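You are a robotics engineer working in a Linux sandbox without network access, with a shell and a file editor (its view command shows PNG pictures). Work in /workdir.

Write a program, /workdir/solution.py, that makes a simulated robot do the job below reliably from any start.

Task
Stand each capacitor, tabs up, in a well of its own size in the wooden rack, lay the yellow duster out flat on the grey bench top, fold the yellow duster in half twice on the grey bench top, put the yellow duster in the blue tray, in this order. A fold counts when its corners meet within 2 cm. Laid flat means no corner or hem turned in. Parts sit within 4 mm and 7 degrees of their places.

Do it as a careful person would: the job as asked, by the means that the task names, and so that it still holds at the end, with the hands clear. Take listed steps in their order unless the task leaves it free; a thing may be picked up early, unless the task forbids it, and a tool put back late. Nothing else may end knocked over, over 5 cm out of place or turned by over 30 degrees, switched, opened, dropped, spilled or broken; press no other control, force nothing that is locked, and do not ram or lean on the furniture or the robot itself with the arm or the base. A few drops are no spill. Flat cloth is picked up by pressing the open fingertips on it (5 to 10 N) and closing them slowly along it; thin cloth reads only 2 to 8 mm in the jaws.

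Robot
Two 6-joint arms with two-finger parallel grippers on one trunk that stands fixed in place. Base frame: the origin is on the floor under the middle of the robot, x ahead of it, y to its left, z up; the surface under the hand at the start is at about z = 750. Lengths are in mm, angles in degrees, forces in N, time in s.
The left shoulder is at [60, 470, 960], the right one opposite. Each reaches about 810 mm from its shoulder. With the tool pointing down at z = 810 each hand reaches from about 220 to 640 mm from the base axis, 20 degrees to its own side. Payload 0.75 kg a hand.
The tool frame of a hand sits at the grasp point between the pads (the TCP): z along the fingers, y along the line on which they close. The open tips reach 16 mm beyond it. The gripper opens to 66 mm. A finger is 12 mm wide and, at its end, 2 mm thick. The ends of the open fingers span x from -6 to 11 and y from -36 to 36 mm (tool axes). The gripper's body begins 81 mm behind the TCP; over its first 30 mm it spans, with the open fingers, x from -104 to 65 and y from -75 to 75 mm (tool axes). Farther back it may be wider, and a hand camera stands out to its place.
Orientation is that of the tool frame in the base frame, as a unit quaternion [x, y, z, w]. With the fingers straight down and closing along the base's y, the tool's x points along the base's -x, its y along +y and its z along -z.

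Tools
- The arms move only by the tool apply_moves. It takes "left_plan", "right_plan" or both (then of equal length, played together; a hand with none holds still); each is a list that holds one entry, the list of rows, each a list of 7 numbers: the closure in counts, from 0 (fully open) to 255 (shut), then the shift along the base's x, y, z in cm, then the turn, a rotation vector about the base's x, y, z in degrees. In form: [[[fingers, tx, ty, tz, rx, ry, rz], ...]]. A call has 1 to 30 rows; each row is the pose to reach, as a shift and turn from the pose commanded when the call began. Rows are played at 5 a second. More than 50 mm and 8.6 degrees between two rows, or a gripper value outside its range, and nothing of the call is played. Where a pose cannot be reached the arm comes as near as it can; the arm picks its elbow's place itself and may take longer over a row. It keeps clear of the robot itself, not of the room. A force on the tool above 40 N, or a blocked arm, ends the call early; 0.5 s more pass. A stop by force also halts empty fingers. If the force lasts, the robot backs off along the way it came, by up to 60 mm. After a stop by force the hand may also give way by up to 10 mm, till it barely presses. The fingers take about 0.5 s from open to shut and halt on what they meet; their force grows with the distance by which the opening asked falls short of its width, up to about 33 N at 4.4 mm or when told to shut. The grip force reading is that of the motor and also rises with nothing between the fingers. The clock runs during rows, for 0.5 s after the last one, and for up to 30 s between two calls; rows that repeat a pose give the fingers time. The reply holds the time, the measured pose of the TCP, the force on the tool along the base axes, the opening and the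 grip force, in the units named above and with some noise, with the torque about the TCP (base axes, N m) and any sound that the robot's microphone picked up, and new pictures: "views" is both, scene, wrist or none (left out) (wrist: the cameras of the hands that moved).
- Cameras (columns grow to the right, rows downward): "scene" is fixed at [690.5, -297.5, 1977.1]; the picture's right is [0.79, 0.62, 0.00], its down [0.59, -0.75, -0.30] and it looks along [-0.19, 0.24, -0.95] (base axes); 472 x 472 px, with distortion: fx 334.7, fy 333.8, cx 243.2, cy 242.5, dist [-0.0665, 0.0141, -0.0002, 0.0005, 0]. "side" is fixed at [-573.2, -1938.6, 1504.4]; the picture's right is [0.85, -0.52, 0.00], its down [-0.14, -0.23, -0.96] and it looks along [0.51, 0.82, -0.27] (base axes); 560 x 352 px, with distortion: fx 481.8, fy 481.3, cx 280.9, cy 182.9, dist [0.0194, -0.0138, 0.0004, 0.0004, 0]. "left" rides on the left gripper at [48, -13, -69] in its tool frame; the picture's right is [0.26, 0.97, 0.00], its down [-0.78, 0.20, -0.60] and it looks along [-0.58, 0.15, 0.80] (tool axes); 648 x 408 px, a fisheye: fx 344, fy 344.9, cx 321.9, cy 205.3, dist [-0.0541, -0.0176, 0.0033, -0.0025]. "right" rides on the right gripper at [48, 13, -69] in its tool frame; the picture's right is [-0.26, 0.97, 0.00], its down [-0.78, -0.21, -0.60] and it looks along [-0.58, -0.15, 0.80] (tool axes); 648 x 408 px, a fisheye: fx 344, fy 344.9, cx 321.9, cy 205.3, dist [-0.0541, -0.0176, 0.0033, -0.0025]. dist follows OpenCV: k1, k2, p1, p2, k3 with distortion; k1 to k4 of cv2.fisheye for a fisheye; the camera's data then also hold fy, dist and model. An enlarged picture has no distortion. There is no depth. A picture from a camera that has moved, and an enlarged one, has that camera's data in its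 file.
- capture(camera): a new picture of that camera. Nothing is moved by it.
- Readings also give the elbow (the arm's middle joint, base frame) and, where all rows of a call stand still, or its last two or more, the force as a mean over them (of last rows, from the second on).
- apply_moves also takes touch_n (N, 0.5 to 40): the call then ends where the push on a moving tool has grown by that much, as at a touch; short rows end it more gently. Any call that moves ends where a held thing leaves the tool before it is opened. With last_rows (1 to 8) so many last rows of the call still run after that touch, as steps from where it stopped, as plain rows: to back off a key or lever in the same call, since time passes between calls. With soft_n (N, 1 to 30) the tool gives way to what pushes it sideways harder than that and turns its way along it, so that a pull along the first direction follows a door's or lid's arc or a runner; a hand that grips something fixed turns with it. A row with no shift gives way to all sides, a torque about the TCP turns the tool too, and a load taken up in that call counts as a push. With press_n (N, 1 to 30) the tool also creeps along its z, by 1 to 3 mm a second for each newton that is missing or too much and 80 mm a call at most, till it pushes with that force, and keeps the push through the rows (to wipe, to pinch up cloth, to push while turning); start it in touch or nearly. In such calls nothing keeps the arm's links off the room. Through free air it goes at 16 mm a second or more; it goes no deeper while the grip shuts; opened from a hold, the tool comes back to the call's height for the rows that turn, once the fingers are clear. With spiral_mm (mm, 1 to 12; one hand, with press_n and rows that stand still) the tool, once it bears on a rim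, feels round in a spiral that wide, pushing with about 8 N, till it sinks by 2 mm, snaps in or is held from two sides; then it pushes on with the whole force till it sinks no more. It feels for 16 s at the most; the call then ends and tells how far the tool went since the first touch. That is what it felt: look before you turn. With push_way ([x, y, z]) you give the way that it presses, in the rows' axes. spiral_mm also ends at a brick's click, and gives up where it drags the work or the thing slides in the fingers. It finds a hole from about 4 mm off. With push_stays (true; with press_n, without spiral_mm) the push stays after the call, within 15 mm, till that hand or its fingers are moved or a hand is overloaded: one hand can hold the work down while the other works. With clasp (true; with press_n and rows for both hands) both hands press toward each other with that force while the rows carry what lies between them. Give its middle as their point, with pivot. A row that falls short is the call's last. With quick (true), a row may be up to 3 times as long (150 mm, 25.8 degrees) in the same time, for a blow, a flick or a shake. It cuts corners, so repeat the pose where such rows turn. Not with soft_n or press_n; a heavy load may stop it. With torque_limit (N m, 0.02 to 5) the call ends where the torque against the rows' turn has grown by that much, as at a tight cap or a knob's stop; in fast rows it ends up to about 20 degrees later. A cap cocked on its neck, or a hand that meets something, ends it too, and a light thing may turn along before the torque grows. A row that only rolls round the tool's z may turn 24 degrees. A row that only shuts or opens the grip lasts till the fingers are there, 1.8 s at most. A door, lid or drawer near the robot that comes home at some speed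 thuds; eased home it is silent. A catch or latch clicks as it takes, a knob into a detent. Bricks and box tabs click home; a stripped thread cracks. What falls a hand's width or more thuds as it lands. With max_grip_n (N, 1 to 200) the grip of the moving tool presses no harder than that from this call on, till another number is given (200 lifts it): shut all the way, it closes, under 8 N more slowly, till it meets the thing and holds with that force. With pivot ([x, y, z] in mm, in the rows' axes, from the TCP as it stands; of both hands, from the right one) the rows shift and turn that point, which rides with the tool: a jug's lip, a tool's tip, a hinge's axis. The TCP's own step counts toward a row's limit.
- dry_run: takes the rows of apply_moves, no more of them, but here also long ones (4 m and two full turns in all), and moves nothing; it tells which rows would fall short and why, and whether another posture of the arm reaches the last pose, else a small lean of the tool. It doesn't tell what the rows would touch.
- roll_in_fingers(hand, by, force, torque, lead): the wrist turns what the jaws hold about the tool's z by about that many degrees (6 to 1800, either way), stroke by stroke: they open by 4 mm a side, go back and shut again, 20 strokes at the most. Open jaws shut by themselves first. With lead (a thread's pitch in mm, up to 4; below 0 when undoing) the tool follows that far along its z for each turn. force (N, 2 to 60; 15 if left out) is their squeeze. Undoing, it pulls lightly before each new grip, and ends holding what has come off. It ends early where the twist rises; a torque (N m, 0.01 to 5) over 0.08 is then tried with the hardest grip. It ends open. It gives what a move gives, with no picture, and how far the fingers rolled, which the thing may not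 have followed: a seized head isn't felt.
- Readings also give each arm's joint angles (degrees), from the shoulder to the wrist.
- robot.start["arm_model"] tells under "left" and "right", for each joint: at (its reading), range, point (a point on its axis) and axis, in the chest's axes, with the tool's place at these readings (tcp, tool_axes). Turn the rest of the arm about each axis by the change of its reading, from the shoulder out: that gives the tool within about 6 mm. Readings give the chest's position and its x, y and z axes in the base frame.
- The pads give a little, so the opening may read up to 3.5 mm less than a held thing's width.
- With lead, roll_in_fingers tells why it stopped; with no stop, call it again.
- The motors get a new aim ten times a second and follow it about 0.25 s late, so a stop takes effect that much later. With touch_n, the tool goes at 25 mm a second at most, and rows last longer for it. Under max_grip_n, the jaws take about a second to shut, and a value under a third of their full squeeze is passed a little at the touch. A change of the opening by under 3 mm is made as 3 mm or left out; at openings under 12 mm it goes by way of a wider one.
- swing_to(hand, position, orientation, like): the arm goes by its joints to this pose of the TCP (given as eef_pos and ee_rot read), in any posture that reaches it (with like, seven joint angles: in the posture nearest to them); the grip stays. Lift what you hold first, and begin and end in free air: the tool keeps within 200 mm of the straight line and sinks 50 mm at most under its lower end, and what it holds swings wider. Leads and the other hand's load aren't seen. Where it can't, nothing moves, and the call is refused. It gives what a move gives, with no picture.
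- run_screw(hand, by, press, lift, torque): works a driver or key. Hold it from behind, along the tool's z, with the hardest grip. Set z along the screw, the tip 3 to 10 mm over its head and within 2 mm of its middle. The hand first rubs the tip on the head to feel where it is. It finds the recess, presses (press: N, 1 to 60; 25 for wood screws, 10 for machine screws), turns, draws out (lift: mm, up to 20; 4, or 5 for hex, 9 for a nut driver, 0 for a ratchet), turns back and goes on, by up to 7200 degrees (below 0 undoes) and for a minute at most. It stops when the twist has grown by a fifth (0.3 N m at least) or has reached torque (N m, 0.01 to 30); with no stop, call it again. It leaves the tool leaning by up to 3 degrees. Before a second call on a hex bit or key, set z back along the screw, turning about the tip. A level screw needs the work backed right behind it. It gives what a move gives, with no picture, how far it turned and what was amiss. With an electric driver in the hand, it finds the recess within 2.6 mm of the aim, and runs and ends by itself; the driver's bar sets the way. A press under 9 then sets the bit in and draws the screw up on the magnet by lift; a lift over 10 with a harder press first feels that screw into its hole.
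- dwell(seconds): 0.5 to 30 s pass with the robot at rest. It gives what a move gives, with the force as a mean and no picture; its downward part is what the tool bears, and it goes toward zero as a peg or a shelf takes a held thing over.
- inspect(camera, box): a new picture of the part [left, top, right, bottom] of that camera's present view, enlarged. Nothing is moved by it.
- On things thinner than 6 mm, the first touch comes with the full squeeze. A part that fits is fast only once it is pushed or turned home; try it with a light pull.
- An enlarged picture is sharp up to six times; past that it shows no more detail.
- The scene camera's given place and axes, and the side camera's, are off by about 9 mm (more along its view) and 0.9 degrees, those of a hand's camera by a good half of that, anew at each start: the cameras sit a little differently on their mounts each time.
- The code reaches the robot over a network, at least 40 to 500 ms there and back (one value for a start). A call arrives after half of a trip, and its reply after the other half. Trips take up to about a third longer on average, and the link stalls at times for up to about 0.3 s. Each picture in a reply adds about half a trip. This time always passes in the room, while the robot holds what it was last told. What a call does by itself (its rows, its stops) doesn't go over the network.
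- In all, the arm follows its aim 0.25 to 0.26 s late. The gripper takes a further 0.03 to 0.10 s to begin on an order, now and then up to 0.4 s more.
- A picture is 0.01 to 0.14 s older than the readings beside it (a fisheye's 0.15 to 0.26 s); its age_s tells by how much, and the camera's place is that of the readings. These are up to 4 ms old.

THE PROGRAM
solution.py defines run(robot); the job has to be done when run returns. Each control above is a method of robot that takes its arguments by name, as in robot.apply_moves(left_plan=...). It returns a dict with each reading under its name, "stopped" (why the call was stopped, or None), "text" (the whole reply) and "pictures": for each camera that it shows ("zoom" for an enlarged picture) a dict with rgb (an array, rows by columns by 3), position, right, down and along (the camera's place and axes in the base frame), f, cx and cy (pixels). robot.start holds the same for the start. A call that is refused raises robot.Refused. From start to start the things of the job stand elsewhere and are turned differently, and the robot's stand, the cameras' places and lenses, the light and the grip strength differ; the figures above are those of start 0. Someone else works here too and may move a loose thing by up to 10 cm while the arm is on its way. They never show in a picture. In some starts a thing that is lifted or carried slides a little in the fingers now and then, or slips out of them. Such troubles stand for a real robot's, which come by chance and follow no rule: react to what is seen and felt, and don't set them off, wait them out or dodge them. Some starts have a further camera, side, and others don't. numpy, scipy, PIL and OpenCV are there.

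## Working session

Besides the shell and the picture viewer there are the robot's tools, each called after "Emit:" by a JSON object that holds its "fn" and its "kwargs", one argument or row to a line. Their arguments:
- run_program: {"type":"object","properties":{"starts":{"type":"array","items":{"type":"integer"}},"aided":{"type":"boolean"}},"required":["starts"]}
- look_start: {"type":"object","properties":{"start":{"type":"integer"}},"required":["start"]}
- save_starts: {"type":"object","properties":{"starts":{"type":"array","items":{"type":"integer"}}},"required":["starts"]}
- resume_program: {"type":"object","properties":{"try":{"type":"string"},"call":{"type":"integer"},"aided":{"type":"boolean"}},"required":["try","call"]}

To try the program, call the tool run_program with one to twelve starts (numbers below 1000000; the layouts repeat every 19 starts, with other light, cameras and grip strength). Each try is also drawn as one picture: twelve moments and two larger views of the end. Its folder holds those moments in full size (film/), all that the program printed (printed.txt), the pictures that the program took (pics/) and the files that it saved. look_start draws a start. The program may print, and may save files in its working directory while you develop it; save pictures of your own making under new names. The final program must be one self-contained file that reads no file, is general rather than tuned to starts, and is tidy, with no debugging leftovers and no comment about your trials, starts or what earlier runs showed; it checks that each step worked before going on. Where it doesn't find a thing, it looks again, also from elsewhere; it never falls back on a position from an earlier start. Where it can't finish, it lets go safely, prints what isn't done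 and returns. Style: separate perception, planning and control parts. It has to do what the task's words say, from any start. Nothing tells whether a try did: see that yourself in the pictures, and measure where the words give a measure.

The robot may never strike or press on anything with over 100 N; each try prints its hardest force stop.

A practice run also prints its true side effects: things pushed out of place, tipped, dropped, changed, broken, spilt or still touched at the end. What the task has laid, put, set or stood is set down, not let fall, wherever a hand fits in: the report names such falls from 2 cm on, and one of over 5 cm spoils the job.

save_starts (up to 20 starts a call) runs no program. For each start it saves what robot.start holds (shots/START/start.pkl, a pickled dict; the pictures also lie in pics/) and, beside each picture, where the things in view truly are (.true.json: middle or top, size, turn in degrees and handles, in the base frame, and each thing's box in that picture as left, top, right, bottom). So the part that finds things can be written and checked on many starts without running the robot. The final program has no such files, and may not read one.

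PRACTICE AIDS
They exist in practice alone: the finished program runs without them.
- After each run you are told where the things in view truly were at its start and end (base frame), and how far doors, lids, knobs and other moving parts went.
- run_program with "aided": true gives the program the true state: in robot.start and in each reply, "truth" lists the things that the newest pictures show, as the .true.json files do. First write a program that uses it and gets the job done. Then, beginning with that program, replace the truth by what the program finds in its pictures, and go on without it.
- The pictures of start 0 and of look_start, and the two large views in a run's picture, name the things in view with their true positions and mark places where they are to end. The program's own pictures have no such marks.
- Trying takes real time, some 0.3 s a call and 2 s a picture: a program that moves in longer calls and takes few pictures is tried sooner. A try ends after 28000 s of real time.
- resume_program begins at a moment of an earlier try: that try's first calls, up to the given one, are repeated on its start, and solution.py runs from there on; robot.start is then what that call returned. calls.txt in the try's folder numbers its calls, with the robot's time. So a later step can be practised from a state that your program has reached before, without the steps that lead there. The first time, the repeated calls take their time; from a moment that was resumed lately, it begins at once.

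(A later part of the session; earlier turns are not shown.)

```bash
cd /workdir; cat src/gb_duster_plans.py; cat src/z_run.py
```

```text
# ======================================================================================================
# Planning: handling the duster
# ======================================================================================================

PLEAT_OPENING, PLEAT_TAIL, PLEAT_DEPTH = 44.0, 10.0, 13.0   # of a pinch at a corner: its width, and its distance from the edges
EDGE_SPAN = DUSTER_SIZE[1] - 2 * (PLEAT_TAIL + PLEAT_OPENING) + 6   # between two such pinches on a short edge
OVER_TRAY_Z = BENCH_Z + TRAY_SIZE[2] + 45    # a corner that is held this high does not catch on the tray


def tip_pose(point, axes):
    return make_pose(np.asarray(point, float) - axes @ TIP, axes)


def tilted_axes(yaw, lean, tilt):
    """Axes of a hand whose fingers are swung to its left by `tilt` degrees."""
    return turn(np.radians(tilt) * heading(np.radians(yaw))) @ tool_axes(yaw, lean)


def degrees_of(vector):
    return float(np.degrees(bearing(vector)))


def hands_gap(first, second, opening=20.0):
    """How near two hands come to each other."""
    points = hand_points(opening)
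    return cKDTree(carry(first, points)).query(carry(second, points))[0].min()


def within_reach(model, point, axes):
    """The pose with the fingertips at `point` that is tilted outward from these axes as little as the arm needs, or None."""
    outward = unit(at_height(point - model.chain.shoulder, 0.0))
    for tilt in np.radians(np.arange(0, 76, 3)):
        pose = tip_pose(point, turn(tilt * np.cross(outward, UP)) @ axes)
        if ease_of(model, pose) > 8:
            return pose
    return None


def carrying_pose(room, arm, point, yaw, lean, tilt=0.0):
    """A pose with the fingertips at `point` or, if something is in the way there, above it."""
    axes = tilted_axes(yaw, lean, tilt)
    for rise in np.arange(0.0, 160.0, 4.0):
        pose = within_reach(arm.model, point + rise * UP, axes)
        if pose is not None and room.clearance(pose, 10.0) > 5:
            return pose
    raise Trouble(f'the {arm.side} hand does not get to {np.round(point)}')


def finely(stops, spacing=45.0):
    """Rows of numbers that begin with a point, with more put in so that the points are `spacing` apart at most."""
    stops = np.array(stops, float)
    rows = [stops[:1]]
    for first, second in zip(stops, stops[1:]):
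        rows.append(np.linspace(first, second, int(np.linalg.norm((second - first)[..., :3], axis=-1).max() / spacing) + 2)[1:])
    return np.concatenate(rows)


def single_route(room, arm, stops):
    """Poses through stops of x, y, z of the fingertips, yaw, lean and perhaps tilt."""
    return [carrying_pose(room, arm, stop[:3], *stop[3:]) for stop in finely(stops)]


def pair_routes(room, arms, stops):
    """Routes for two hands through stops that each hold x, y, z, yaw, lean and perhaps tilt for both; the hands lean apart as needed."""
    routes = {arm: [] for arm in arms}
    for stop in finely(stops):
        across = np.cross(UP, unit(at_height(stop[1, :3] - stop[0, :3], 0.0)))
        for spread in np.radians(np.arange(0, 41, 4)):
            poses = [carrying_pose(room, arm, each[:3], *each[3:]) for arm, each in zip(arms, stop)]
            poses = [within_reach(arm.model, carry(pose, TIP), turn(way * spread * across) @ pose[:3, :3])
                     for arm, pose, way in zip(arms, poses, (-1, 1))]
            if all(pose is not None for pose in poses) and hands_gap(*poses) > 16:
                break
        else:
            raise Trouble('the hands would meet')
        for arm, pose in zip(arms, poses):
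            routes[arm].append(pose)
    return routes


def abreast(x, y, z, lean, yaw=0.0):
    """A stop for the left and the right hand that hold a short edge across `yaw`."""
    left = EDGE_SPAN / 2 * heading(np.radians(yaw + 90))
    return [np.r_[(x, y, z) + way * left, yaw - 12 * way, lean] for way in (1, -1)]


def joint_route(arm, start, end, count=10):
    """Poses from one near the present pose to another, along which the joints turn evenly."""
    joints = [arm.model.joints_for(start, arm.joints), arm.model.joints_for(end)]
    if joints[0] is None or joints[1] is None:
        raise Trouble(f'the {arm.side} arm does not reach {np.round(end[:3, 3])}')
    return [arm.model.tool(each) for each in np.linspace(*joints, count + 1)[1:]]


@dataclass(eq=False)
class Touch:
    """How a hand comes down on the duster; its fingers close across `yaw`, and it slides by `slide` while it presses."""
    arm: object
    point: np.ndarray
    yaw: float
    lean: float = 0.0
    opening: float = PLEAT_OPENING
    slide: np.ndarray = field(default_factory=lambda: np.zeros(3))
    level: float = CLOTH_Z
    tilt: float = 0.0

    @property
    def way(self):
        return heading(np.radians(self.yaw))

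    @property
    def left(self):
        return np.cross(UP, self.way)

    def pose(self, height=0.0, share=0.0):
        axes = tilted_axes(self.yaw, self.lean, self.tilt)
        lower_edge = TIP + (5 * np.clip(self.lean / 10, -1, 1), 0, 0)
        return make_pose(at_height(self.point + share * self.slide, self.level + height) - axes @ lower_edge, axes)

    def shift(self, drift):
        """Moves the place a little; the hand leans out more if the arm needs that."""
        self.point = self.point + drift
        leans = (lean for lean in self.lean + np.arange(0.0, 13.0, 3.0)
                 if all(ease_of(self.arm.model, replace(self, lean=lean).pose(15, share)) > 2 for share in (0, 1)))
        self.lean = next(leans, self.lean)

    def hover(self):
        pose = self.pose(20) @ make_pose((0, 0, -40))
        return within_reach(self.arm.model, carry(pose, TIP), pose[:3, :3])

    def possible(self, room, ease):
        return (all(ease_of(self.arm.model, self.pose(15, share)) > ease for share in (0, 1))
                and all(room.clearance(self.pose(0, share), self.opening) > 3 for share in (0, 0.7))
                and self.hover() is not None and room.clearance(self.hover(), self.opening) > 3)


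def fitted(room, touch, play=0.0, least=-40.0):
    """The possible touch that is most like this one in its lean and, within `play` degrees, in its yaw; or None."""
    if room.in_tray(touch.point):
        room, touch = room.with_open_tray(), replace(touch, level=CLOTH_Z + TRAY_FLOOR_Z - BENCH_Z)
    ways = itertools.product(np.arange(-play, play + 1, 8.0), np.arange(-84.0, 85.0, 3.0), (9.0, 3.0))
    for yaw, lean, ease in sorted(ways, key=lambda way: abs(way[0]) + abs(way[1]) - 2 * way[2]):
        changed = replace(touch, yaw=touch.yaw + yaw, lean=touch.lean + lean)
        if least <= changed.lean < 45 and changed.possible(room, ease):
            return changed
    return None


def corner_touch(arm, point, along, inward):
    """A pinch at the corner `point` that closes `along` one edge, with the hand facing out over that edge."""
    middle = point + along * (PLEAT_TAIL + PLEAT_OPENING / 2) + inward * PLEAT_DEPTH
    return Touch(arm, middle, degrees_of(-inward), 20.0)


def square_to(along, toward):
    """The level direction at right angles to `along` that points to the side of `toward`."""
    across = np.cross(UP, along)
    return across * np.sign(across @ toward)


def outward_touch(room, arms, corner, side):
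    """A pinch at a corner that closes along one of its sides and faces out over it, by the hand of that end; or None."""
    along = corner.sides[side]
    inward = square_to(along, corner.inward)
    arm = arms[0] if np.cross(along, inward)[2] < 0 else arms[1]
    return fitted(room, corner_touch(arm, corner.point, along, inward), 24, least=-10.0)


def any_touch(room, arms, point, opening, yaws=()):
    """A pinch at a point by whichever hand gets there best, with one of these yaws if any are given; or None."""
    touches = []
    for arm in arms:
        natural = degrees_of(point - arm.model.chain.shoulder)
        for yaw in yaws or natural + np.array([0, 40, -40, 90, -90]):
            touch = fitted(room, Touch(arm, point, yaw, 5.0, opening))
            if touch is not None:
                touches.append((abs(touch.lean) + 0.15 * abs(np.degrees(wrapped(np.radians(yaw - natural)))), touch))
    return min(touches, key=lambda each: each[0], default=(0, None))[1]


def lane(room):
    """The near end and the middle line of the strip between the tray and the rack on which the duster is handled."""
    right = carry(room.tray, box_corners(TRAY_SIZE))[:, 1].max()
    left = carry(room.rack, box_corners(RACK_SIZE))[:, 1].min()
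    near = max(room.front + 4, STAND_FRONT + 76)
    return near, min(right + DUSTER_SIZE[1] / 2 + 18, (right + left) / 2)


LOWEST_LEVEL_Z = 925.0                       # a level hand at this height has its camera above the capacitors
SWINGING_Z = 1345.0                          # a duster that swings from this height passes over everything
HANGING_YAWS = (70.0, 32.0, 78.0, 45.0)      # of the hand that holds the duster up, in degrees inward
ANCHOR_YAW = 10.0                            # in degrees outward: a hand that holds on like this leaves room for the other one
LEVEL_YAWS = (95.0, 122.0, 66.0)             # of the hand that takes its lowest corner


def hanging_pose(room, arm, yaw):
    """Where a hand holds the duster high enough for the other one to take its lowest corner."""
    return tip_pose((395.0, lane(room)[1] + 25 * (arm.sign - 0.6), 1380.0), tool_axes(-yaw * arm.sign, 85))


def level_hand(arm, point, distance=0.0, yaw=LEVEL_YAWS[0]):
    """A hand that points across the bench from its own side, at a point so far ahead of its TCP."""
    return make_pose(at_height(point, max(point[2], LOWEST_LEVEL_Z)), tool_axes(-yaw * arm.sign, 88)) @ make_pose((0, 0, -distance))


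def workable(room, arm, *poses):
    return all(ease_of(arm.model, pose) > 4 and room.clearance(pose) > 4 for pose in poses)


def side_views(room, arm, point):
    """Poses from which a level hand sees `point` from different sides."""
    poses = []
    for yaw in sorted(LEVEL_YAWS):
        ways = itertools.product(np.linspace(yaw, LEVEL_YAWS[0], 6), (175, 150))
        poses += [next((pose for pose in (level_hand(arm, point, far, way) for way, far in ways) if workable(room, arm, pose)), None)]
    poses = [pose for pose in poses if pose is not None]
    if len(poses) < 2:
        raise Trouble(f'the {arm.side} hand cannot look round the hanging duster')
    return poses


def lowest_grip(room, arm, silhouettes, tip):
    """The width, the place and the yaw of the narrowest way in which a level hand can grip the duster's lowest tip; or None."""
    middle, grips = place_above_tip(silhouettes, tip, max(tip[2] + 19, LOWEST_LEVEL_Z)), []
    for silhouette in silhouettes:
        ends = silhouette.section(middle)
        point = middle + (np.ptp(ends) < 58) * ends.mean() * silhouette.left
        for yaw in np.linspace(abs(degrees_of(middle - silhouette.origin)), LEVEL_YAWS[0], 5):
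            if workable(room, arm, level_hand(arm, point, 100, yaw), level_hand(arm, point, -5, yaw)):
                grips.append((np.ptp(ends), point, yaw))
                break
    return min(grips, key=lambda grip: max(grip[0], 28.0) + 0.1 * abs(grip[2] - LEVEL_YAWS[0]), default=None)


def first_touch(room, arms, footprint):
    """How to take up a duster that lies anyhow: at a corner if one shows, else at an outlying part."""
    for corner in footprint.corners():
        along = corner.sides[np.argmax(np.abs(corner.sides[:, 1]))]
        wish = corner_touch(None, corner.point, along, square_to(along, corner.inward))
        touch = any_touch(room, arms, wish.point + 4 * corner.inward, 40.0, (wish.yaw, wish.yaw - 180))
        if corner.likeness > 0.25 and touch is not None:
            return touch
    points = footprint.points[::97]
    inner = points[footprint.value(footprint.depth(), points) > 14]
    reach = flat_distance(inner, footprint.points.mean(0)) - np.maximum(0.0, inner[:, 0] - 480)
    for point in inner[np.argsort(-reach)][::4]:
        touch = any_touch(room, arms, point, 54.0)
        if touch is not None:
            return touch
    raise Trouble('the duster is out of reach')


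def apex_touch(room, arms, footprint, holders, keeper):
    """With the duster laid out from its diagonal: a pinch at a tip that a short edge joins to a holder's corner; or None.

    The tip of the triangle that lies on top comes first; the keeper's tip is of no use unless it is that one.
    """
    tips = []
    for arm, corner, side in itertools.product(holders, footprint.corners(), (0, 1)):
        way, short, long = at_height(arm.tip - corner.point, 0.0), corner.sides[side], corner.sides[1 - side]
        if corner.likeness > 0.4 and 170 < np.linalg.norm(way) < 275 and unit(way) @ short > 0.93:
            touch = outward_touch(room, arms, corner, side)
            on_top = footprint.follows(corner.point + 55 * short + 150 * long, long)
            if touch is not None and touch.arm is not arm and (arm is not keeper or on_top > 0.6):
                tips.append(((arm is keeper) + on_top, touch))
    return max(tips, key=lambda tip: tip[0], default=(0, None))[1]


def far_corner_touch(room, arms, point, along, inward):
    """A pinch at a far corner that closes along the far edge, by the hand of that side; or None."""
    arm = arms[int(along[1] > 0)]
    return fitted(room, replace(corner_touch(arm, point, along, inward), yaw=degrees_of(-inward) - 12 * arm.sign, lean=32.0,
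                                slide=along * PLEAT_OPENING / 2), 24)


def far_corner_touches(room, arms, footprint):
    """If the duster lies lengthwise: pinches at both its far corners, or at one, or at none, as far as these lie flat."""
    corners = [corner for corner in footprint.corners() if corner.true and footprint.frame()[1][0] > 0.8 * DUSTER_SIZE[0]]
    for left, right in itertools.permutations(corners, 2):
        along = unit(right.point - left.point)
        inward = np.cross(along, UP)
        if (-45 < flat_distance(left.point, right.point) - DUSTER_SIZE[1] < 12 and inward[0] < -0.6 and along[1] < 0
                and min(left.inward @ unit(inward + along), right.inward @ unit(inward - along)) > 0.9):
            touches = [far_corner_touch(room, arms, corner.point, way, inward) for corner, way in ((left, along), (right, -along))]
            if all(touches) and hands_gap(*(touch.pose(0, 1) for touch in touches)) > 12:
                return touches
    for corner in corners if footprint.area > 0.75 * DUSTER_SIZE.prod() else ():
        along = corner.sides[np.argmax(np.abs(corner.sides[:, 1]))]
        inward = square_to(along, corner.inward)
        if inward[0] < -0.9 and corner.point[0] > footprint.points[:, 0].max() - 60:
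            if touch := far_corner_touch(room, arms, corner.point, along, inward):
                return [touch]
    return []


def pair_fitted(room, choices, play):
    """The first of several choices of two touches that both hands can make at once."""
    for choice in choices:
        touches = [fitted(room, touch, play) for touch in choice]
        if all(touches) and min(hands_gap(*(touch.pose(0, share) for touch in touches)) for share in (0, 1)) > 12:
            return touches
    raise Trouble('the hands do not get to their places on the duster')


def far_edge_touches(room, arms):
    """Where the pleats on a short edge are set down and opened, as far out as the duster's length needs."""
    near, middle = lane(room)
    return pair_fitted(room, ([Touch(arm, np.array([near + x, middle + arm.sign * (EDGE_SPAN / 2 - 3), CLOTH_Z]), -12.0 * arm.sign, 36.0,
                                     slide=np.array([4, arm.sign * 0.75 * PLEAT_OPENING, 0])) for arm in arms]
                              for x in range(384, 280, -6)), 24)


def overhang(room, footprint):
    """How far the duster reaches out over the bench's near edge."""
    return room.front - np.percentile(footprint.points[:, 0], 0.3)


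def smoothing_touches(room, arms, footprint):
    """Strokes near the far corners of the open duster that draw it smooth, and wholly onto the bench."""
    far, aside = np.percentile(footprint.points[:, 0], 99), np.median(footprint.points[:, 1])
    shift = np.array([np.clip(overhang(room, footprint) + 16, 16, 70), np.clip(lane(room)[1] - aside, -30, 30), 0])
    return pair_fitted(room, ([Touch(arm, np.array([far - back, aside + arm.sign * (DUSTER_SIZE[1] / 2 - inset), CLOTH_Z]),
                                     -24.0 * arm.sign, 28.0, 40.0, shift + (0, 12 * arm.sign, 0)) for arm in arms]
                              for back in (30, 50, 75, 100) for inset in (32, 52)), 24)


def first_fold_touches(room, arms, footprint):
    """Pinches at the middles of the long edges."""
    right, left = footprint.halving_points(footprint.frame()[0][:3, 0], (13, 13))
    yaw = degrees_of(left - right)
    return pair_fitted(room, ([Touch(arms[0], left, yaw - 180, 12.0, 47.0), Touch(arms[1], right, yaw, lean, 47.0)]
                              for lean in (12.0, 24.0)), 0)


def second_fold_touches(room, arms, footprint, openings=(64.0, 64.0), tilts=(0.0, 0.0)):
    """Touches at the ends of the line that halves the folded duster: at its crease, and at its open edge."""
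    far, near = footprint.halving_points(footprint.frame()[0][:3, 1], (17, 12))
    far = far - 4 * RIGHTWARD                # the left hand can't tilt at this end, so its lower half lands short
    yaw = degrees_of(far - near)
    return pair_fitted(room, ([Touch(arm, point, yaw, lean, opening, tilt=tilt)
                               for arm, point, lean, opening, tilt in zip(arms, (far, near), (3.0, near_lean), openings, tilts)]
                              for near_lean in (22.0, 26.0, 30.0, 34.0)), 0)


def ridge_touches(room, arms, footprint):
    """Grips on the ends of the ridge, tilted to leave more to the right half, which goes round the outside of a bend as it is laid."""
    return second_fold_touches(room, arms, footprint, (44.0, 54.0), (-22.0, -10.0))


def stretching_touches(room, arms, footprint):
    """Strokes that draw the halved duster's sides apart, so that a ridge between them sinks."""
    pose, size = footprint.frame()
    aside = (DUSTER_SIZE[1] - footprint.near_width()) / 2 + 10
    return pair_fitted(room, ([Touch(arm, carry(pose, (ahead, arm.sign * (size[1] / 2 - 30), 0)), degrees_of(-arm.sign * pose[:3, 1]), 24.0,
                                     64.0, arm.sign * aside * pose[:3, 1]) for arm in arms] for ahead in (-25, -45)), 24)


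def moved_to(room, touch, point):
    moved = fitted(room, replace(touch, point=point))
    if moved is None:
        raise Trouble('the duster lies out of reach')
    return moved


def crease_routes(room, touches, travel, path, slack=0.0):
    """Routes for the hands that hold a crease which is to be laid down in the direction `travel`.

    A stop of the path has x, y and z of the crease's middle, how far each hand's fingers are tilted back, and the share
    of their lean that the hands keep.
    """
    between = carry(touches[0].pose(), TIP) - carry(touches[1].pose(), TIP)
    along = square_to(travel, between)
    half, swing = (np.linalg.norm(between) - slack) / 2 * along, np.degrees(wrapped(bearing(along) - bearing(between)))
    backs = [-np.sign(heading(np.radians(touch.yaw + 90)) @ travel) for touch in touches]
    stops = [[np.r_[stop[:3] + way * half, touch.yaw + swing, touch.lean * stop[5], back * tilt]
              for touch, way, back, tilt in zip(touches, (1, -1), backs, stop[3:5])] for stop in np.array(path, float)]
    return pair_routes(room, [touch.arm for touch in touches], stops)


FIRST_HANG_X = 258.0
# Ahead of the place where the halves hang: x, z, and the tilt of the fingers. The hems touch down at a low angle.
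FIRST_LAY = ((0, 951, 35), (22, 940, 58), (50, 921, 58), (80, 894, 58), (175, 800, 35), (207, 770, 22), (215, 765, 20))
# To the left of the lane's middle: y, z, the tilts of both hands, and the share of their lean.
SECOND_LAY = ((120, 910, 0, 30, 1), (120, 907, 5, 42, 0.45), (120, 905, 10, 55, 0), (105, 875, 10, 58, 0), (65, 840, 5, 58, 0),
              (12, 800, 0, 55, 0), (-22, 774, 0, 50, 0), (-30, 768, 0, 48, 0), (-41, 767, 0, 34, 0), (-61, 766, 0, 22, 0),
              (-95, 767, 0, 8, 0))


def first_fold_routes(room, touches):
    """The routes that lift the duster till its halves hang together, and those that lay them down away from the robot."""
    x, y = (touches[0].point[0] + touches[1].point[0]) / 2, lane(room)[1]
    rise = ((x, 790, 0), (x - 10, 860, 0), (x - 60, 950, 0), (FIRST_HANG_X, FIRST_LAY[0][1], 0))
    lay = np.array(FIRST_LAY) + (FIRST_HANG_X, 0, 0)
    return [crease_routes(room, touches, AHEAD, [(x, y, z, tilt, tilt, 1) for x, z, tilt in path]) for path in (rise, lay)]


def second_fold_routes(room, touches):
    """The same for the halved duster, which is laid down toward the tray."""
    x, y, _ = (touches[0].point + touches[1].point) / 2
    lay = [(x, lane(room)[1] + aside, *rest) for aside, *rest in SECOND_LAY]
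    rise = [(x, y, 790, 0, 0, 1), (x, y + 5, 830, 0, 5, 1), (x, y + 30, 915, 0, 15, 1), *lay[:3]]
    return [crease_routes(room, touches, RIGHTWARD, path, slack=3.0) for path in (rise, lay[2:])]


def crease_touch(room, arm, footprint):
    """A grip astride the middle of the folded duster's right edge, tilted so that the outer finger slides on the bench."""
    pose, _ = footprint.frame()
    point = footprint.chord(pose[:3, 3], pose[:3, 1])[0]
    return moved_to(room, Touch(arm, point, degrees_of(pose[:3, 0]), 5.0, 28.0, tilt=12.0), point)


def tray_route(room, touch):
    """The way on which the folded duster is drawn by its right edge over the tray's rim."""
    turned = wrapped(yaw_of(room.tray), np.pi / 2)
    half = np.abs(carry(level_pose(0, 0, 0, yaw_of(room.tray) - turned), TRAY_SIZE / 2))[1]
    tray = level_pose(*room.tray[:2, 3], 0.0, turned)
    way = np.array([(-10, half + 25, 815), (0, half - 25, 815), (0, 30, 790), (0, -60, 766)])
    way = way[min(3, np.sum(way[:, 1] > carry(inverse(tray), touch.point)[1] - 20)):]
    stops = [np.r_[at_height(touch.point, touch.level + 37) + (10, -20, 0), touch.yaw, touch.lean, 20]]
    return single_route(room.with_open_tray(), touch.arm, stops + [np.r_[carry(tray, stop), np.degrees(turned), 5, 25] for stop in way])


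# ======================================================================================================
# The whole job
# ======================================================================================================

def let_go_safely(rig, room):
    """Sets down what the hands hold, and takes them clear."""
    try:
        put_down(rig, room)
        stand_back(rig)
    except Trouble as trouble:
        print(f'The hands stay where they are: {trouble}.')


def run(robot):
    rig, room = Rig(robot), None
    undone = ['standing the capacitors in their wells', 'laying out, folding and stowing the duster']
    try:
        room, views = survey(rig)
        rack_capacitors(rig, room, views)
        del undone[0]
        fold_and_stow(rig, room)
        print('The job is done.')
    except Trouble as trouble:
        print(f'Stopping: {trouble}. Not done: {"; ".join(undone)}.')
        if room is not None:
            let_go_safely(rig, room)
```

```bash
cd /workdir; cat src/e_duster.py; cat src/h_control.py
```

```text
# ======================================================================================================
# Perception: the duster
# ======================================================================================================

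def stripe_colour(rgb):
    return ramp(-shares(rgb)[0], -0.8, -0.6)


def cloth_pattern(rgb):
    return np.stack([cloth_colour(rgb), cloth_colour(rgb) * stripe_colour(rgb)], -1)


@dataclass(eq=False)
class Corner:
    """A corner of the duster's outline."""
    point: np.ndarray
    sides: np.ndarray                        # the two directions that lead away from it
    likeness: float                          # of the pattern to that at a true corner
    blunt: float                             # how much of its tip is missing

    @property
    def inward(self):
        return unit(self.sides.sum(0))

    @property
    def true(self):
        return self.likeness > 0.6


class Footprint:
    """The duster as it lies on a level, from pictures and their masks; each picture fills in what those before it hide."""

    def __init__(self, pictures, grid):
        self.grid, self.seen = grid, np.zeros(grid.points.shape[:2], bool)
        self.rgb = np.full(grid.points.shape, GREY, np.float32)
        for view, hidden in pictures:
            new = (view.sample(grid.points, ~hidden) > 0.99) & ~self.seen
            self.rgb[new] = view.sample(grid.points, smooth(view.rgb, 0.5))[new]
            self.seen |= new
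        cloth = cv2.morphologyEx((cloth_colour(self.rgb) > 0.5).astype(np.uint8), cv2.MORPH_OPEN, np.ones((3, 3)))
        contours = [each for each in cv2.findContours(cloth, cv2.RETR_EXTERNAL, cv2.CHAIN_APPROX_NONE)[0]
                    if cv2.contourArea(each) * grid.step ** 2 > 600 and self._yellow_within(each)]
        self.cloth = cv2.drawContours(np.zeros_like(cloth), contours, -1, 1, cv2.FILLED) > 0
        self.outlines = [grid.point(each[:, 0]) for each in contours]

    def _yellow_within(self, contour):
        inside = cv2.drawContours(np.zeros(self.seen.shape, np.uint8), [contour], -1, 1, cv2.FILLED) > 0
        return np.mean(blueness(self.rgb[inside]) < -0.42) > 0.2

    @property
    def points(self):
        return self.grid.points[self.cloth]

    @property
    def area(self):
        return self.cloth.sum() * self.grid.step ** 2

    def value(self, image, points):
        return values_at(image, self.grid.cell(points), 0.0)

    def depth(self):
        """How far each cell lies inside the outline."""
        return cv2.distanceTransform(self.cloth.astype(np.uint8), cv2.DIST_L2, 3) * self.grid.step

    def unseen_border(self):
        """Points of the outline at which the duster may go on out of sight."""
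        points = np.vstack(self.outlines + [np.zeros((0, 3))])
        return points[self.value(cv2.erode(self.seen.astype(np.uint8), np.ones((5, 5)), borderValue=0), points) < 0.5]

    def _likeness(self, point, sides):
        u, v = np.meshgrid(np.arange(2.0, 64.0), np.arange(2.0, 64.0))
        points = point + u[..., None] * sides[0] + v[..., None] * sides[1]
        shown = self.value(self.cloth, points) > 0.99
        if shown.mean() < 0.6:
            return 0.0
        stripes = self.value(stripe_colour(self.rgb), points)[shown]
        patterns = [smooth(((u + a) % CHECK < STRIPE) | ((v + b) % CHECK < STRIPE), 2.0)[shown]
                    for a, b in itertools.product((0, STRIPE), repeat=2)]
        return max(unit(stripes - stripes.mean()) @ unit(pattern - pattern.mean()) for pattern in patterns)

    def _corner_at(self, line, index):
        reach = np.linalg.norm(line - line[index], axis=1)
        arms = []
        for way in (-1, 1):
            run = (index + way * np.arange(min(len(line), int(60 / self.grid.step)))) % len(line)
            run = run[:np.argmax(np.r_[reach[run], np.inf] > 32)]
            points = line[run[reach[run] > 6]]
            if len(points) < 8:
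                return None
            _, spread, axes = np.linalg.svd(points - points.mean(0), full_matrices=False)
            if spread[1] > 1.3 * np.sqrt(len(points)) or self.value(self.seen, points + 3 * unit(line[index] - line.mean(0))).mean() < 0.6:
                return None
            arms.append((points.mean(0), axes[0] * np.sign(axes[0] @ (points.mean(0) - line[index]))))
        (first, first_way), (second, second_way) = arms
        if abs(first_way @ second_way) > 0.45:
            return None
        sides = np.array([first_way, second_way])
        point = first + first_way * np.linalg.solve((sides * [[1], [-1]]).T[:2], (second - first)[:2])[0]
        blunt = flat_distance(line, point).min()
        if blunt > 9 or self.value(self.cloth, (point + 15 * sides.sum(0))[None])[0] < 0.5:
            return None
        return Corner(point, sides, self._likeness(point, sides), blunt)

    def corners(self):
        """The outline's square corners, the truest first."""
        found, span = [], int(20 / self.grid.step)
        for line in self.outlines:
            sharpness = np.sum(unit(np.roll(line, span, 0) - line) * unit(np.roll(line, -span, 0) - line), 1)
            for index in np.argsort(-sharpness):
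                if sharpness[index] < -0.6:
                    break
                if sharpness[index] >= sharpness.take(np.arange(index - span // 2, index + span // 2), mode='wrap').max():
                    corner = self._corner_at(line, index)
                    if corner is not None and all(flat_distance(corner.point, other.point) > 10 for other in found):
                        found.append(corner)
        return sorted(found, key=lambda corner: -corner.likeness)

    def rectangle(self, size, tolerance):
        """Four points round the outline, if that is a whole rectangle of this size, its long side first; else None."""
        corners = [corner.point for corner in self.corners() if corner.blunt < 0.55 * tolerance]
        for points in itertools.combinations(corners, 4):
            points = np.array(sorted(points, key=lambda point: bearing(point - np.mean(points, 0))))
            points = np.roll(points, int(flat_distance(points[0], points[1]) < flat_distance(points[1], points[2])), 0)
            lengths = flat_distance(points, np.roll(points, -1, 0))
            sides = outline(points, 4, 0)[0]
            if (np.abs(lengths - np.tile(size, 2)).max() < tolerance
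                    and cKDTree(np.vstack(self.outlines)).query(sides)[0].max() < tolerance):
                return points
        return None

    def frame(self):
        """The pose and the size of the least rectangle round the duster; its x is the side that points most ahead."""
        (x, y), size, angle = cv2.minAreaRect(self.points[:, :2].astype(np.float32))
        pose = level_pose(x, y, self.grid.pose[2, 3], wrapped(np.radians(angle), np.pi / 2))
        return pose, np.ptp(carry(inverse(pose), self.points), axis=0)[:2]

    def chord(self, point, way):
        """The two points at which the line through `point` leaves the duster, the one behind first."""
        strip = Grid(level_pose(*point, bearing(way)), (900, 16), 1.0)
        along = strip.local[0, self.value(self.cloth, strip.points).mean(0) > 0.5, 0]
        if len(along) == 0:
            raise Trouble('the duster is not whole in the picture')
        return point + np.outer(along[[0, -1]], way)

    def near_width(self):
        """The duster's width just inside its near edge."""
        pose, size = self.frame()
        return flat_distance(*self.chord(pose[:3, 3] + (24 - size[0] / 2) * pose[:3, 0], pose[:3, 1]))

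    def halving_points(self, way, insets):
        """The line that halves the duster across `way`: its points this far inside the right edge and the left one."""
        across = np.cross(UP, way)
        ends = self.chord(self.frame()[0][:3, 3], across)
        return [self.chord(end + (inset + 10) * inward, way).mean(0) - 10 * inward
                for end, inset, inward in zip(ends, insets, (across, -across))]

    def follows(self, point, way):
        """How well the stripes round `point` run along and across `way`, from -1 to 1."""
        patch = Grid(level_pose(*point, bearing(way)), (70, 70), 1.0)
        across, along = np.gradient(smooth(self.value(stripe_colour(self.rgb), patch.points), 1.5))
        slopes = along + 1j * across
        return np.cos(np.angle(np.sum(slopes ** 4 / (np.abs(slopes) ** 2 + 1e-9))))

    def drift(self, view, hidden, point, window):
        """By how much a close view shows the duster shifted near `point`; None if it shows something else there."""
        near, wide = (Grid(make_pose(at_height(point, self.grid.pose[2, 3])), (size, size), 1.0) for size in (window, window + 30))
        shown = (view.sample(near.points, ~hidden) > 0.99).astype(np.float32)
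        known = smooth(cloth_pattern(self.value(self.rgb, wide.points)), 1.2)
        seen = smooth(cloth_pattern(view.sample(near.points, smooth(view.rgb, 1.0))), 1.2)
        costs = cv2.matchTemplate(known, seen, cv2.TM_SQDIFF, mask=shown) / max(shown.sum(), 1.0)
        cost, _, cell, _ = cv2.minMaxLoc(costs)
        shift = np.r_[wide.half - near.half - cell, 0.0]
        return shift if cost < 0.07 and np.abs(shift).max() < 14 else None


def edge_near(view, point, way):
    """Where a close view shows the duster beginning along `way` from `point`."""
    strip = Grid(level_pose(*point, bearing(way)), (90, 40), 0.5)
    cloth = ndimage.binary_opening(cloth_colour(view.sample(strip.points, smooth(view.rgb, 0.7))) > 0.4, np.ones((1, 6)))
    rows = cloth.any(1) & ~cloth[:, 0]
    if rows.mean() < 0.5:
        raise Trouble('its edge is not where it should be')
    return point + np.percentile(strip.local[0, cloth[rows].argmax(1), 0], 15) * way


class Silhouette:
    """The duster that hangs from `top`, as a camera beside its lower end sees it."""

    def __init__(self, view, hidden, top):
        warmth = -blueness(smooth(view.rgb, 0.8))
        parts, _ = ndimage.label((warmth > np.clip(np.median(warmth), -0.05, 0.08) + 0.16) & ~hidden)
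        self.origin, self.rays = view.position, view.rays(np.argwhere(parts)[:, ::-1])
        self.way = unit(at_height(top - self.origin, 0.0))
        self.left = np.cross(UP, self.way)
        aside, up = self._passing(top)
        labels, below = parts[parts > 0], (np.abs(aside) < 90) & (up > -400) & (up < 0)
        if below.sum() < 200:
            raise Trouble('the hanging duster is not in sight')
        self.rays = self.rays[labels == np.bincount(labels[below]).argmax()]

    def _passing(self, point):
        """How far to the left of `point`, and how far above it, each ray passes."""
        spots = self.origin - point + self.rays * (self.way @ (point - self.origin) / np.maximum(self.rays @ self.way, 0.05))[:, None]
        return spots @ self.left, spots[:, 2]

    def tips(self, near):
        """The rays to the few lowest tips of the outline."""
        aside, up = self._passing(near)
        order = np.argsort(up)
        rim = order[np.unique(np.round(aside[order] / 3), return_index=True)[1]]
        tips = rim[up[rim] == ndimage.minimum_filter1d(up[rim], 9)]
        return self.rays[tips[np.argsort(up[tips])[:4]]]

    def section(self, point):
        """How far to the left of `point` the nearest part at its height begins and ends."""
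        aside, up = self._passing(point)
        aside = np.sort(aside[np.abs(up) < np.abs(up).min() + 5])
        run = min(np.split(aside, np.flatnonzero(np.diff(aside) > 4) + 1), key=lambda run: np.abs(run).min())
        return run[[0, -1]]


def lowest_tip(silhouettes, top):
    """The lowest point on which several silhouettes agree."""
    origins = np.array([each.origin for each in silhouettes])
    tips = [crossing(origins, np.array(rays)) for rays in itertools.product(*(each.tips(top) for each in silhouettes))]
    return min(tips, key=lambda tip: tip[0][2] + 8 * max(0.0, tip[1] - 3) + 2 * max(0.0, flat_distance(tip[0], top) - 110))[0]


def place_above_tip(silhouettes, tip, height):
    """A point of the hanging duster at this height, as near to its lowest tip as there is room for the fingers."""
    point, sides, asides = at_height(tip, height), np.array([each.left for each in silhouettes]), []
    for each in silhouettes:
        ends = each.section(point)
        asides.append(np.clip(np.clip(0, *ends) + np.array([-18, 18]), *ends).mean())
    return point + np.linalg.solve(sides.T @ sides + 0.1 * np.eye(3), sides.T @ asides)


def lies_flat(footprint):
    """Whether the duster lies open with its length ahead, and with no corner or hem turned in."""
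    points = footprint.rectangle(DUSTER_SIZE, 10)
    return points is not None and abs(unit(points[1] - points[0])[0]) > 0.96


def is_oblong(footprint, least, most, fill):
    """Whether the rectangle round the duster has a size within these limits, and is filled by at least this share."""
    size = footprint.frame()[1]
    return bool(np.all((size > least) & (size < most))) and footprint.area > fill * size.prod()


def lies_halved(footprint):
    """A layer that lies askew makes the outline larger and less square, and a hem that is turned in makes it smaller."""
    return is_oblong(footprint, DUSTER_SIZE / (2, 1) - 7, DUSTER_SIZE / (2, 1) + 17, 0.965)


def lies_quartered(footprint):
    return is_oblong(footprint, DUSTER_SIZE / 2 - 8, DUSTER_SIZE / 2 + 16, 0.94)


# ======================================================================================================
# Control
# ======================================================================================================

ROW_TIME, MOST_ROWS = 0.2, 30
ROW_SHIFT, ROW_TURN = 48.0, np.radians(8.3)
STIFFNESS = np.array([43.0, 265.0, 227.0, 10.0, 37.0, 10.4])  # of the joints, in N m per radian


class Friction:
    """Learns how far from its aim each joint comes to rest: it sags under its load and drags against its motion."""

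    def __init__(self):
        # For each joint, in degrees: offset, sag per N m, drag, drag per N m.
        self.terms = np.array([[0, 0, 0.12, 0], [0, 0.11, 0.2, 0.075], [0, 0.05, 0.15, 0.06]] + [[0, 0, 0.25, 0]] * 3)
        self.spread = np.tile(np.diag(np.array([0.15, 0.04, 0.1, 0.02]) ** 2), (6, 1, 1))

    @staticmethod
    def _factors(torques, ways):
        return np.stack([np.ones(6), torques, -ways, -ways * np.abs(torques)], 1)

    def lag(self, torques, ways):
        return np.radians(np.sum(self._factors(torques, ways) * self.terms, 1))

    def learn(self, torques, ways, lag, travel):
        """Takes in the lag of those joints that came to rest after moving."""
        misses = np.degrees(lag - self.lag(torques, ways))
        for i, factors in enumerate(self._factors(torques, ways)):
            if abs(ways[i]) > 0.9 and abs(misses[i]) < 1.5:
                self.spread[i] += np.diag([1.0, 0, 0.3, 0]) * (0.02 + 0.002 * min(np.degrees(travel), 30)) ** 2
                gain = self.spread[i] @ factors / (factors @ self.spread[i] @ factors + 0.06 ** 2)
                self.terms[i] += gain * misses[i]
                self.terms[i, 2:] = np.maximum(self.terms[i, 2:], 0.0)
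                self.spread[i] -= np.outer(gain, factors @ self.spread[i])

    def expect_new_load(self):
        self.spread[:, 0, 0] += np.array([0, 0.3, 0.2, 0.1, 0.2, 0]) ** 2


class Arm:
    """What is known of one arm: its readings, the pose that it was last told, and its grip."""

    def __init__(self, side, start):
        self.side = side
        self.model, self.friction = ArmModel(side, start), Friction()
        self.frame = View(start['pictures'][side])
        self.bench_colour = bench_colour(self.frame)
        self.command, self.guessed = None, False
        self.closure, self.rest = 0.0, RESTS[side][0]
        self.read(start)

    def read(self, reply):
        joints = np.radians(np.array(reply[self.side + '_joint angles'])[Chain.JOINTS])
        pose, jacobian, _ = self.model.chain.forward(joints)
        miss, shifts = reply[self.side + '_eef_pos'] - pose[:3, 3], jacobian[:3]
        self.joints = joints + shifts.T @ np.linalg.solve(shifts @ shifts.T + 150 ** 2 * np.eye(3), miss)
        self.opening = reply[self.side + '_gripper_width']
        self.grip_force = reply[self.side + '_gripper_force']

    @property
    def pose(self):
        return self.model.tool(self.joints)

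    @property
    def position(self):
        return self.pose[:3, 3]

    @property
    def tip(self):
        return carry(self.pose, TIP)

    @property
    def sign(self):
        """The way along y to this arm's own side."""
        return 1 if self.side == 'left' else -1

    def joints_along(self, poses):
        track, joints = [], self.joints
        least = min(np.radians(1), self.model.chain.margin(joints) - np.radians(0.5))
        for pose in poses:
            joints = self.model.joints_for(pose, joints)
            if joints is None or self.model.chain.margin(joints) < least:
                raise Trouble(f'the {self.side} arm does not reach {np.round(pose[:3, 3])}')
            track.append(joints)
        return np.array(track)

    def aims_along(self, track):
        """Joint aims that make up for sag and drag, and the way in which each joint moves last."""
        aims, ways, former = [], np.zeros(6), self.joints
        for joints in track:
            step = joints - former
            ways = np.where(np.abs(step) > np.radians(0.015), np.sign(step), ways)
            former = np.where(np.abs(step) > np.radians(0.015), joints, former)
            aims.append(joints - self.friction.lag(self.model.chain.weight_torques(joints), ways))
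        return aims, ways

    def resting_aim(self, joints):
        """The aim under which the joints stay where they are without creeping."""
        return joints - self.friction.lag(self.model.chain.weight_torques(joints), np.zeros(6))

    def pressing_aim(self, joints, force):
        """The aim under which the fingertips, held up at these joints, press down with this force."""
        pose, jacobian, _ = self.model.chain.forward(joints)
        torques = -force * (jacobian[:3].T + np.cross(jacobian[3:].T, pose[:3, :3] @ TIP)) @ UP / 1000
        lag = self.friction.lag(self.model.chain.weight_torques(joints), np.clip(torques / 0.3, -1, 1))
        return joints + torques / STIFFNESS - lag

    def row(self, command, closure):
        swing = turn_vector(command[:3, :3] @ self.command[:3, :3].T)
        return [float(value) for value in np.r_[closure, (command[:3, 3] - self.command[:3, 3]) / 10, np.degrees(swing)]]


def closure_for(opening):
    return float(np.clip(255 * (1 - opening / FULL_OPENING), 0, 255))


def separation(first, second):
    """Distance and angle between two poses."""
    return np.linalg.norm(first[:3, 3] - second[:3, 3]), np.linalg.norm(turn_vector(first[:3, :3] @ second[:3, :3].T))


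def timed_rows(routes, speed, spin):
    """The poses, row by row, along routes of equally many poses, played together with a gentle start and end."""
    legs = np.array([[separation(a, b) for a, b in zip(route, route[1:])] for route in routes]).max(0)
    ends = np.r_[0, np.cumsum(np.maximum(legs[:, 0] / speed, np.degrees(legs[:, 1]) / spin) + 1e-6)]
    count = int(np.ceil(ends[-1] / ROW_TIME + (0.9 if ends[-1] > 0.05 else 0)))
    paces = np.minimum(1.0, np.minimum(np.arange(1, count + 1), np.arange(count, 0, -1)) / 2)
    marks = np.interp(np.cumsum(paces) / paces.sum() * ends[-1], ends, np.arange(len(ends)))
    spots = [(min(int(mark), len(legs) - 1), mark - min(int(mark), len(legs) - 1)) for mark in marks]
    return [[blend(route[leg], route[leg + 1], share) for leg, share in spots] for route in routes]


def within_row_limits(starts, commands):
    """The rows of commands for several arms, with more put in wherever a step would be too long."""
    rows, former = [], starts
    for row in zip(*commands):
        steps = np.array([separation(a, b) for a, b in zip(former, row)]) / (ROW_SHIFT, ROW_TURN)
        parts = int(steps.max()) + 1
        rows += [[blend(a, b, (i + 1) / parts) for a, b in zip(former, row)] for i in range(parts)]
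        former = row
    return rows


class Rig:
    """The robot's two arms and its cameras. Poses are true ones, as far as the arms' models know."""

    def __init__(self, robot):
        self.robot = robot
        self.left, self.right = self.arms = tuple(Arm(side, robot.start) for side in ('left', 'right'))
        scene = View(robot.start['pictures']['scene'])
        self.scene_pose, self.scene_given, self.scene_colour = scene.pose, scene.pose, bench_colour(scene)
        self.scene_frame = scene

    def other(self, arm):
        return self.right if arm is self.left else self.left

    def _call(self, control, **arguments):
        try:
            reply = getattr(self.robot, control)(**arguments)
        except self.robot.Refused as refusal:
            raise Trouble(f'{control} was refused: {refusal}') from refusal
        if 'left_joint angles' in reply:
            for arm in self.arms:
                arm.read(reply)
        return reply

    def _swing(self, arm, joints):
        command = arm.model.chain.pose(arm.resting_aim(joints))
        reply = self._call('swing_to', hand=arm.side, position=command[:3, 3].tolist(),
                           orientation=Rotation.from_matrix(command[:3, :3]).as_quat().tolist(),
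                           like=np.insert(np.degrees(joints), 2, 0.0).tolist())
        arm.command, arm.guessed = None if reply['stopped'] else command, False

    def know_command(self, arm):
        """Rows count from the pose last told, which a stop or a press changes; a swing on the spot sets it anew."""
        for _ in range(3):
            if arm.command is None or arm.guessed:
                try:
                    self._swing(arm, arm.joints)
                except Trouble:                   # too near to the other hand: a guess has to do till they are apart
                    if arm.command is None:
                        arm.command, arm.guessed = arm.model.chain.pose(arm.resting_aim(arm.joints)), True
                    return
        if arm.command is None:
            raise Trouble(f'the {arm.side} arm is held up')

    def _play(self, arms, rows, closures=None, **options):
        """Plays rows of commands; gives the last reply."""
        calls = -(-len(rows) // MOST_ROWS)
        for part in np.array_split(np.arange(len(rows)), calls):
            plans = {arm.side + '_plan': [[arm.row(rows[k][i], arm.closure if closures is None else closures[k][i])
                                           for k in part]] for i, arm in enumerate(arms)}
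            reply = self._call('apply_moves', **plans, **options)
            for i, arm in enumerate(arms):
                arm.command = None if reply['stopped'] else rows[part[-1]][i]
            if reply['stopped']:
                break
        return reply

    def move(self, routes, speed=160.0, spin=36.0, free=True):
        """Takes each arm through its list of poses; with `free` nothing is to hold the hands back."""
        arms = list(routes)
        for arm in arms:
            self.know_command(arm)
        timed = timed_rows([[arm.pose] + list(routes[arm]) for arm in arms], speed, spin)
        tracks = [arm.joints_along(poses) for arm, poses in zip(arms, timed)]
        plans = [arm.aims_along(track) for arm, track in zip(arms, tracks)]
        commands = [[arm.model.chain.pose(aim) for aim in aims + [aims[-1], arm.resting_aim(track[-1])]]
                    for arm, track, (aims, _) in zip(arms, tracks, plans)]
        before = [arm.joints for arm in arms]
        reply = self._play(arms, within_row_limits([arm.command for arm in arms], commands))
        if reply['stopped']:
            raise (Slip if 'left the tool' in reply['stopped'] else Trouble)(reply['stopped'])
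        for arm, track, (aims, ways), was in zip(arms, tracks, plans, before):
            if np.abs(arm.joints - track[-1]).max() > np.radians(1.4 if free else 4.0):
                arm.command = None                # the robot has changed the order, to keep clear of itself
            elif free:
                moved = np.abs(arm.joints - was) > np.radians(0.08)
                arm.friction.learn(arm.model.chain.weight_torques(arm.joints), ways * moved,
                                   arm.joints - aims[-1], np.abs(track[-1] - was).max())

    def go(self, arm, *poses, **manner):
        self.move({arm: poses}, **manner)

    def settle(self, arm, pose, tolerance=0.5, tries=4):
        """Corrects the hand's pose till it is within `tolerance` mm."""
        for _ in range(tries):
            distance, angle = separation(arm.pose, pose)
            if distance + 60 * angle < tolerance:
                return
            self.go(arm, pose, speed=60)

    def press(self, routes, forces, openings=None):
        """Takes the fingertips through these poses, one to a row, pressing down with this force, or with a force each.

        `openings` holds the grips' opening for each row, or an opening each.
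        """
        arms = list(routes)
        for arm in arms:
            self.know_command(arm)
        commands = [[arm.model.chain.pose(arm.pressing_aim(joints, force)) for joints in arm.joints_along(routes[arm])]
                    for arm, force in zip(arms, np.broadcast_to(forces, len(arms)))]
        rows = within_row_limits([arm.command for arm in arms], commands)
        closures = [[arm.closure for arm in arms]] * len(rows)
        if openings is not None:
            closures[-len(openings):] = [[closure_for(each) for each in np.broadcast_to(row, len(arms))] for row in openings]
        for arm, closure in zip(arms, closures[-1]):
            arm.closure = closure
        return self._play(arms, rows, closures)

    def grip(self, openings, rows=1, **options):
        """Sets the openings of the hands, which stand still, over so many rows."""
        arms = list(openings)
        for arm in arms:
            self.know_command(arm)
        closures = np.linspace([arm.closure for arm in arms], [closure_for(openings[arm]) for arm in arms], rows + 1)[1:]
        for arm, closure in zip(arms, closures[-1]):
            arm.closure = closure
        self._play(arms, [[arm.command for arm in arms]] * rows, closures, **options)

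    def look(self, arm, points=None):
        """A picture from a hand's camera, enlarged round `points` if they are given."""
        if points is None:
            view = View(self._call('capture', camera=arm.side)['pictures'][arm.side])
            arm.bench_colour = bench_colour(view, arm.bench_colour)
            arm.joints = arm.model.joints_behind(view, arm.joints)
            pose = arm.pose @ arm.model.seat
        else:
            box = arm.frame.placed(arm.pose @ arm.model.seat).box_round(points)
            view = View(self._call('inspect', camera=arm.side, box=box)['pictures']['zoom'])
            arm.bench_colour = bench_colour(view, arm.bench_colour)
            pose = arm.pose @ arm.model.seat @ inverse(arm.model.chain.pose(arm.joints) @ arm.model.mount) @ view.pose
        view.rgb *= GREY / arm.bench_colour
        return view.placed(pose)

    def overview(self, points=None):
        """A picture from the scene camera, enlarged round `points` if they are given."""
        if points is None:
            view = View(self._call('capture', camera='scene')['pictures']['scene'])
        else:
            box = self.scene_frame.placed(self.scene_pose).box_round(points)
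            view = View(self._call('inspect', camera='scene', box=box)['pictures']['zoom'])
        self.scene_colour = bench_colour(view, self.scene_colour)
        view.rgb *= GREY / self.scene_colour
        return view.placed(self.scene_pose @ inverse(self.scene_given) @ view.pose)
```

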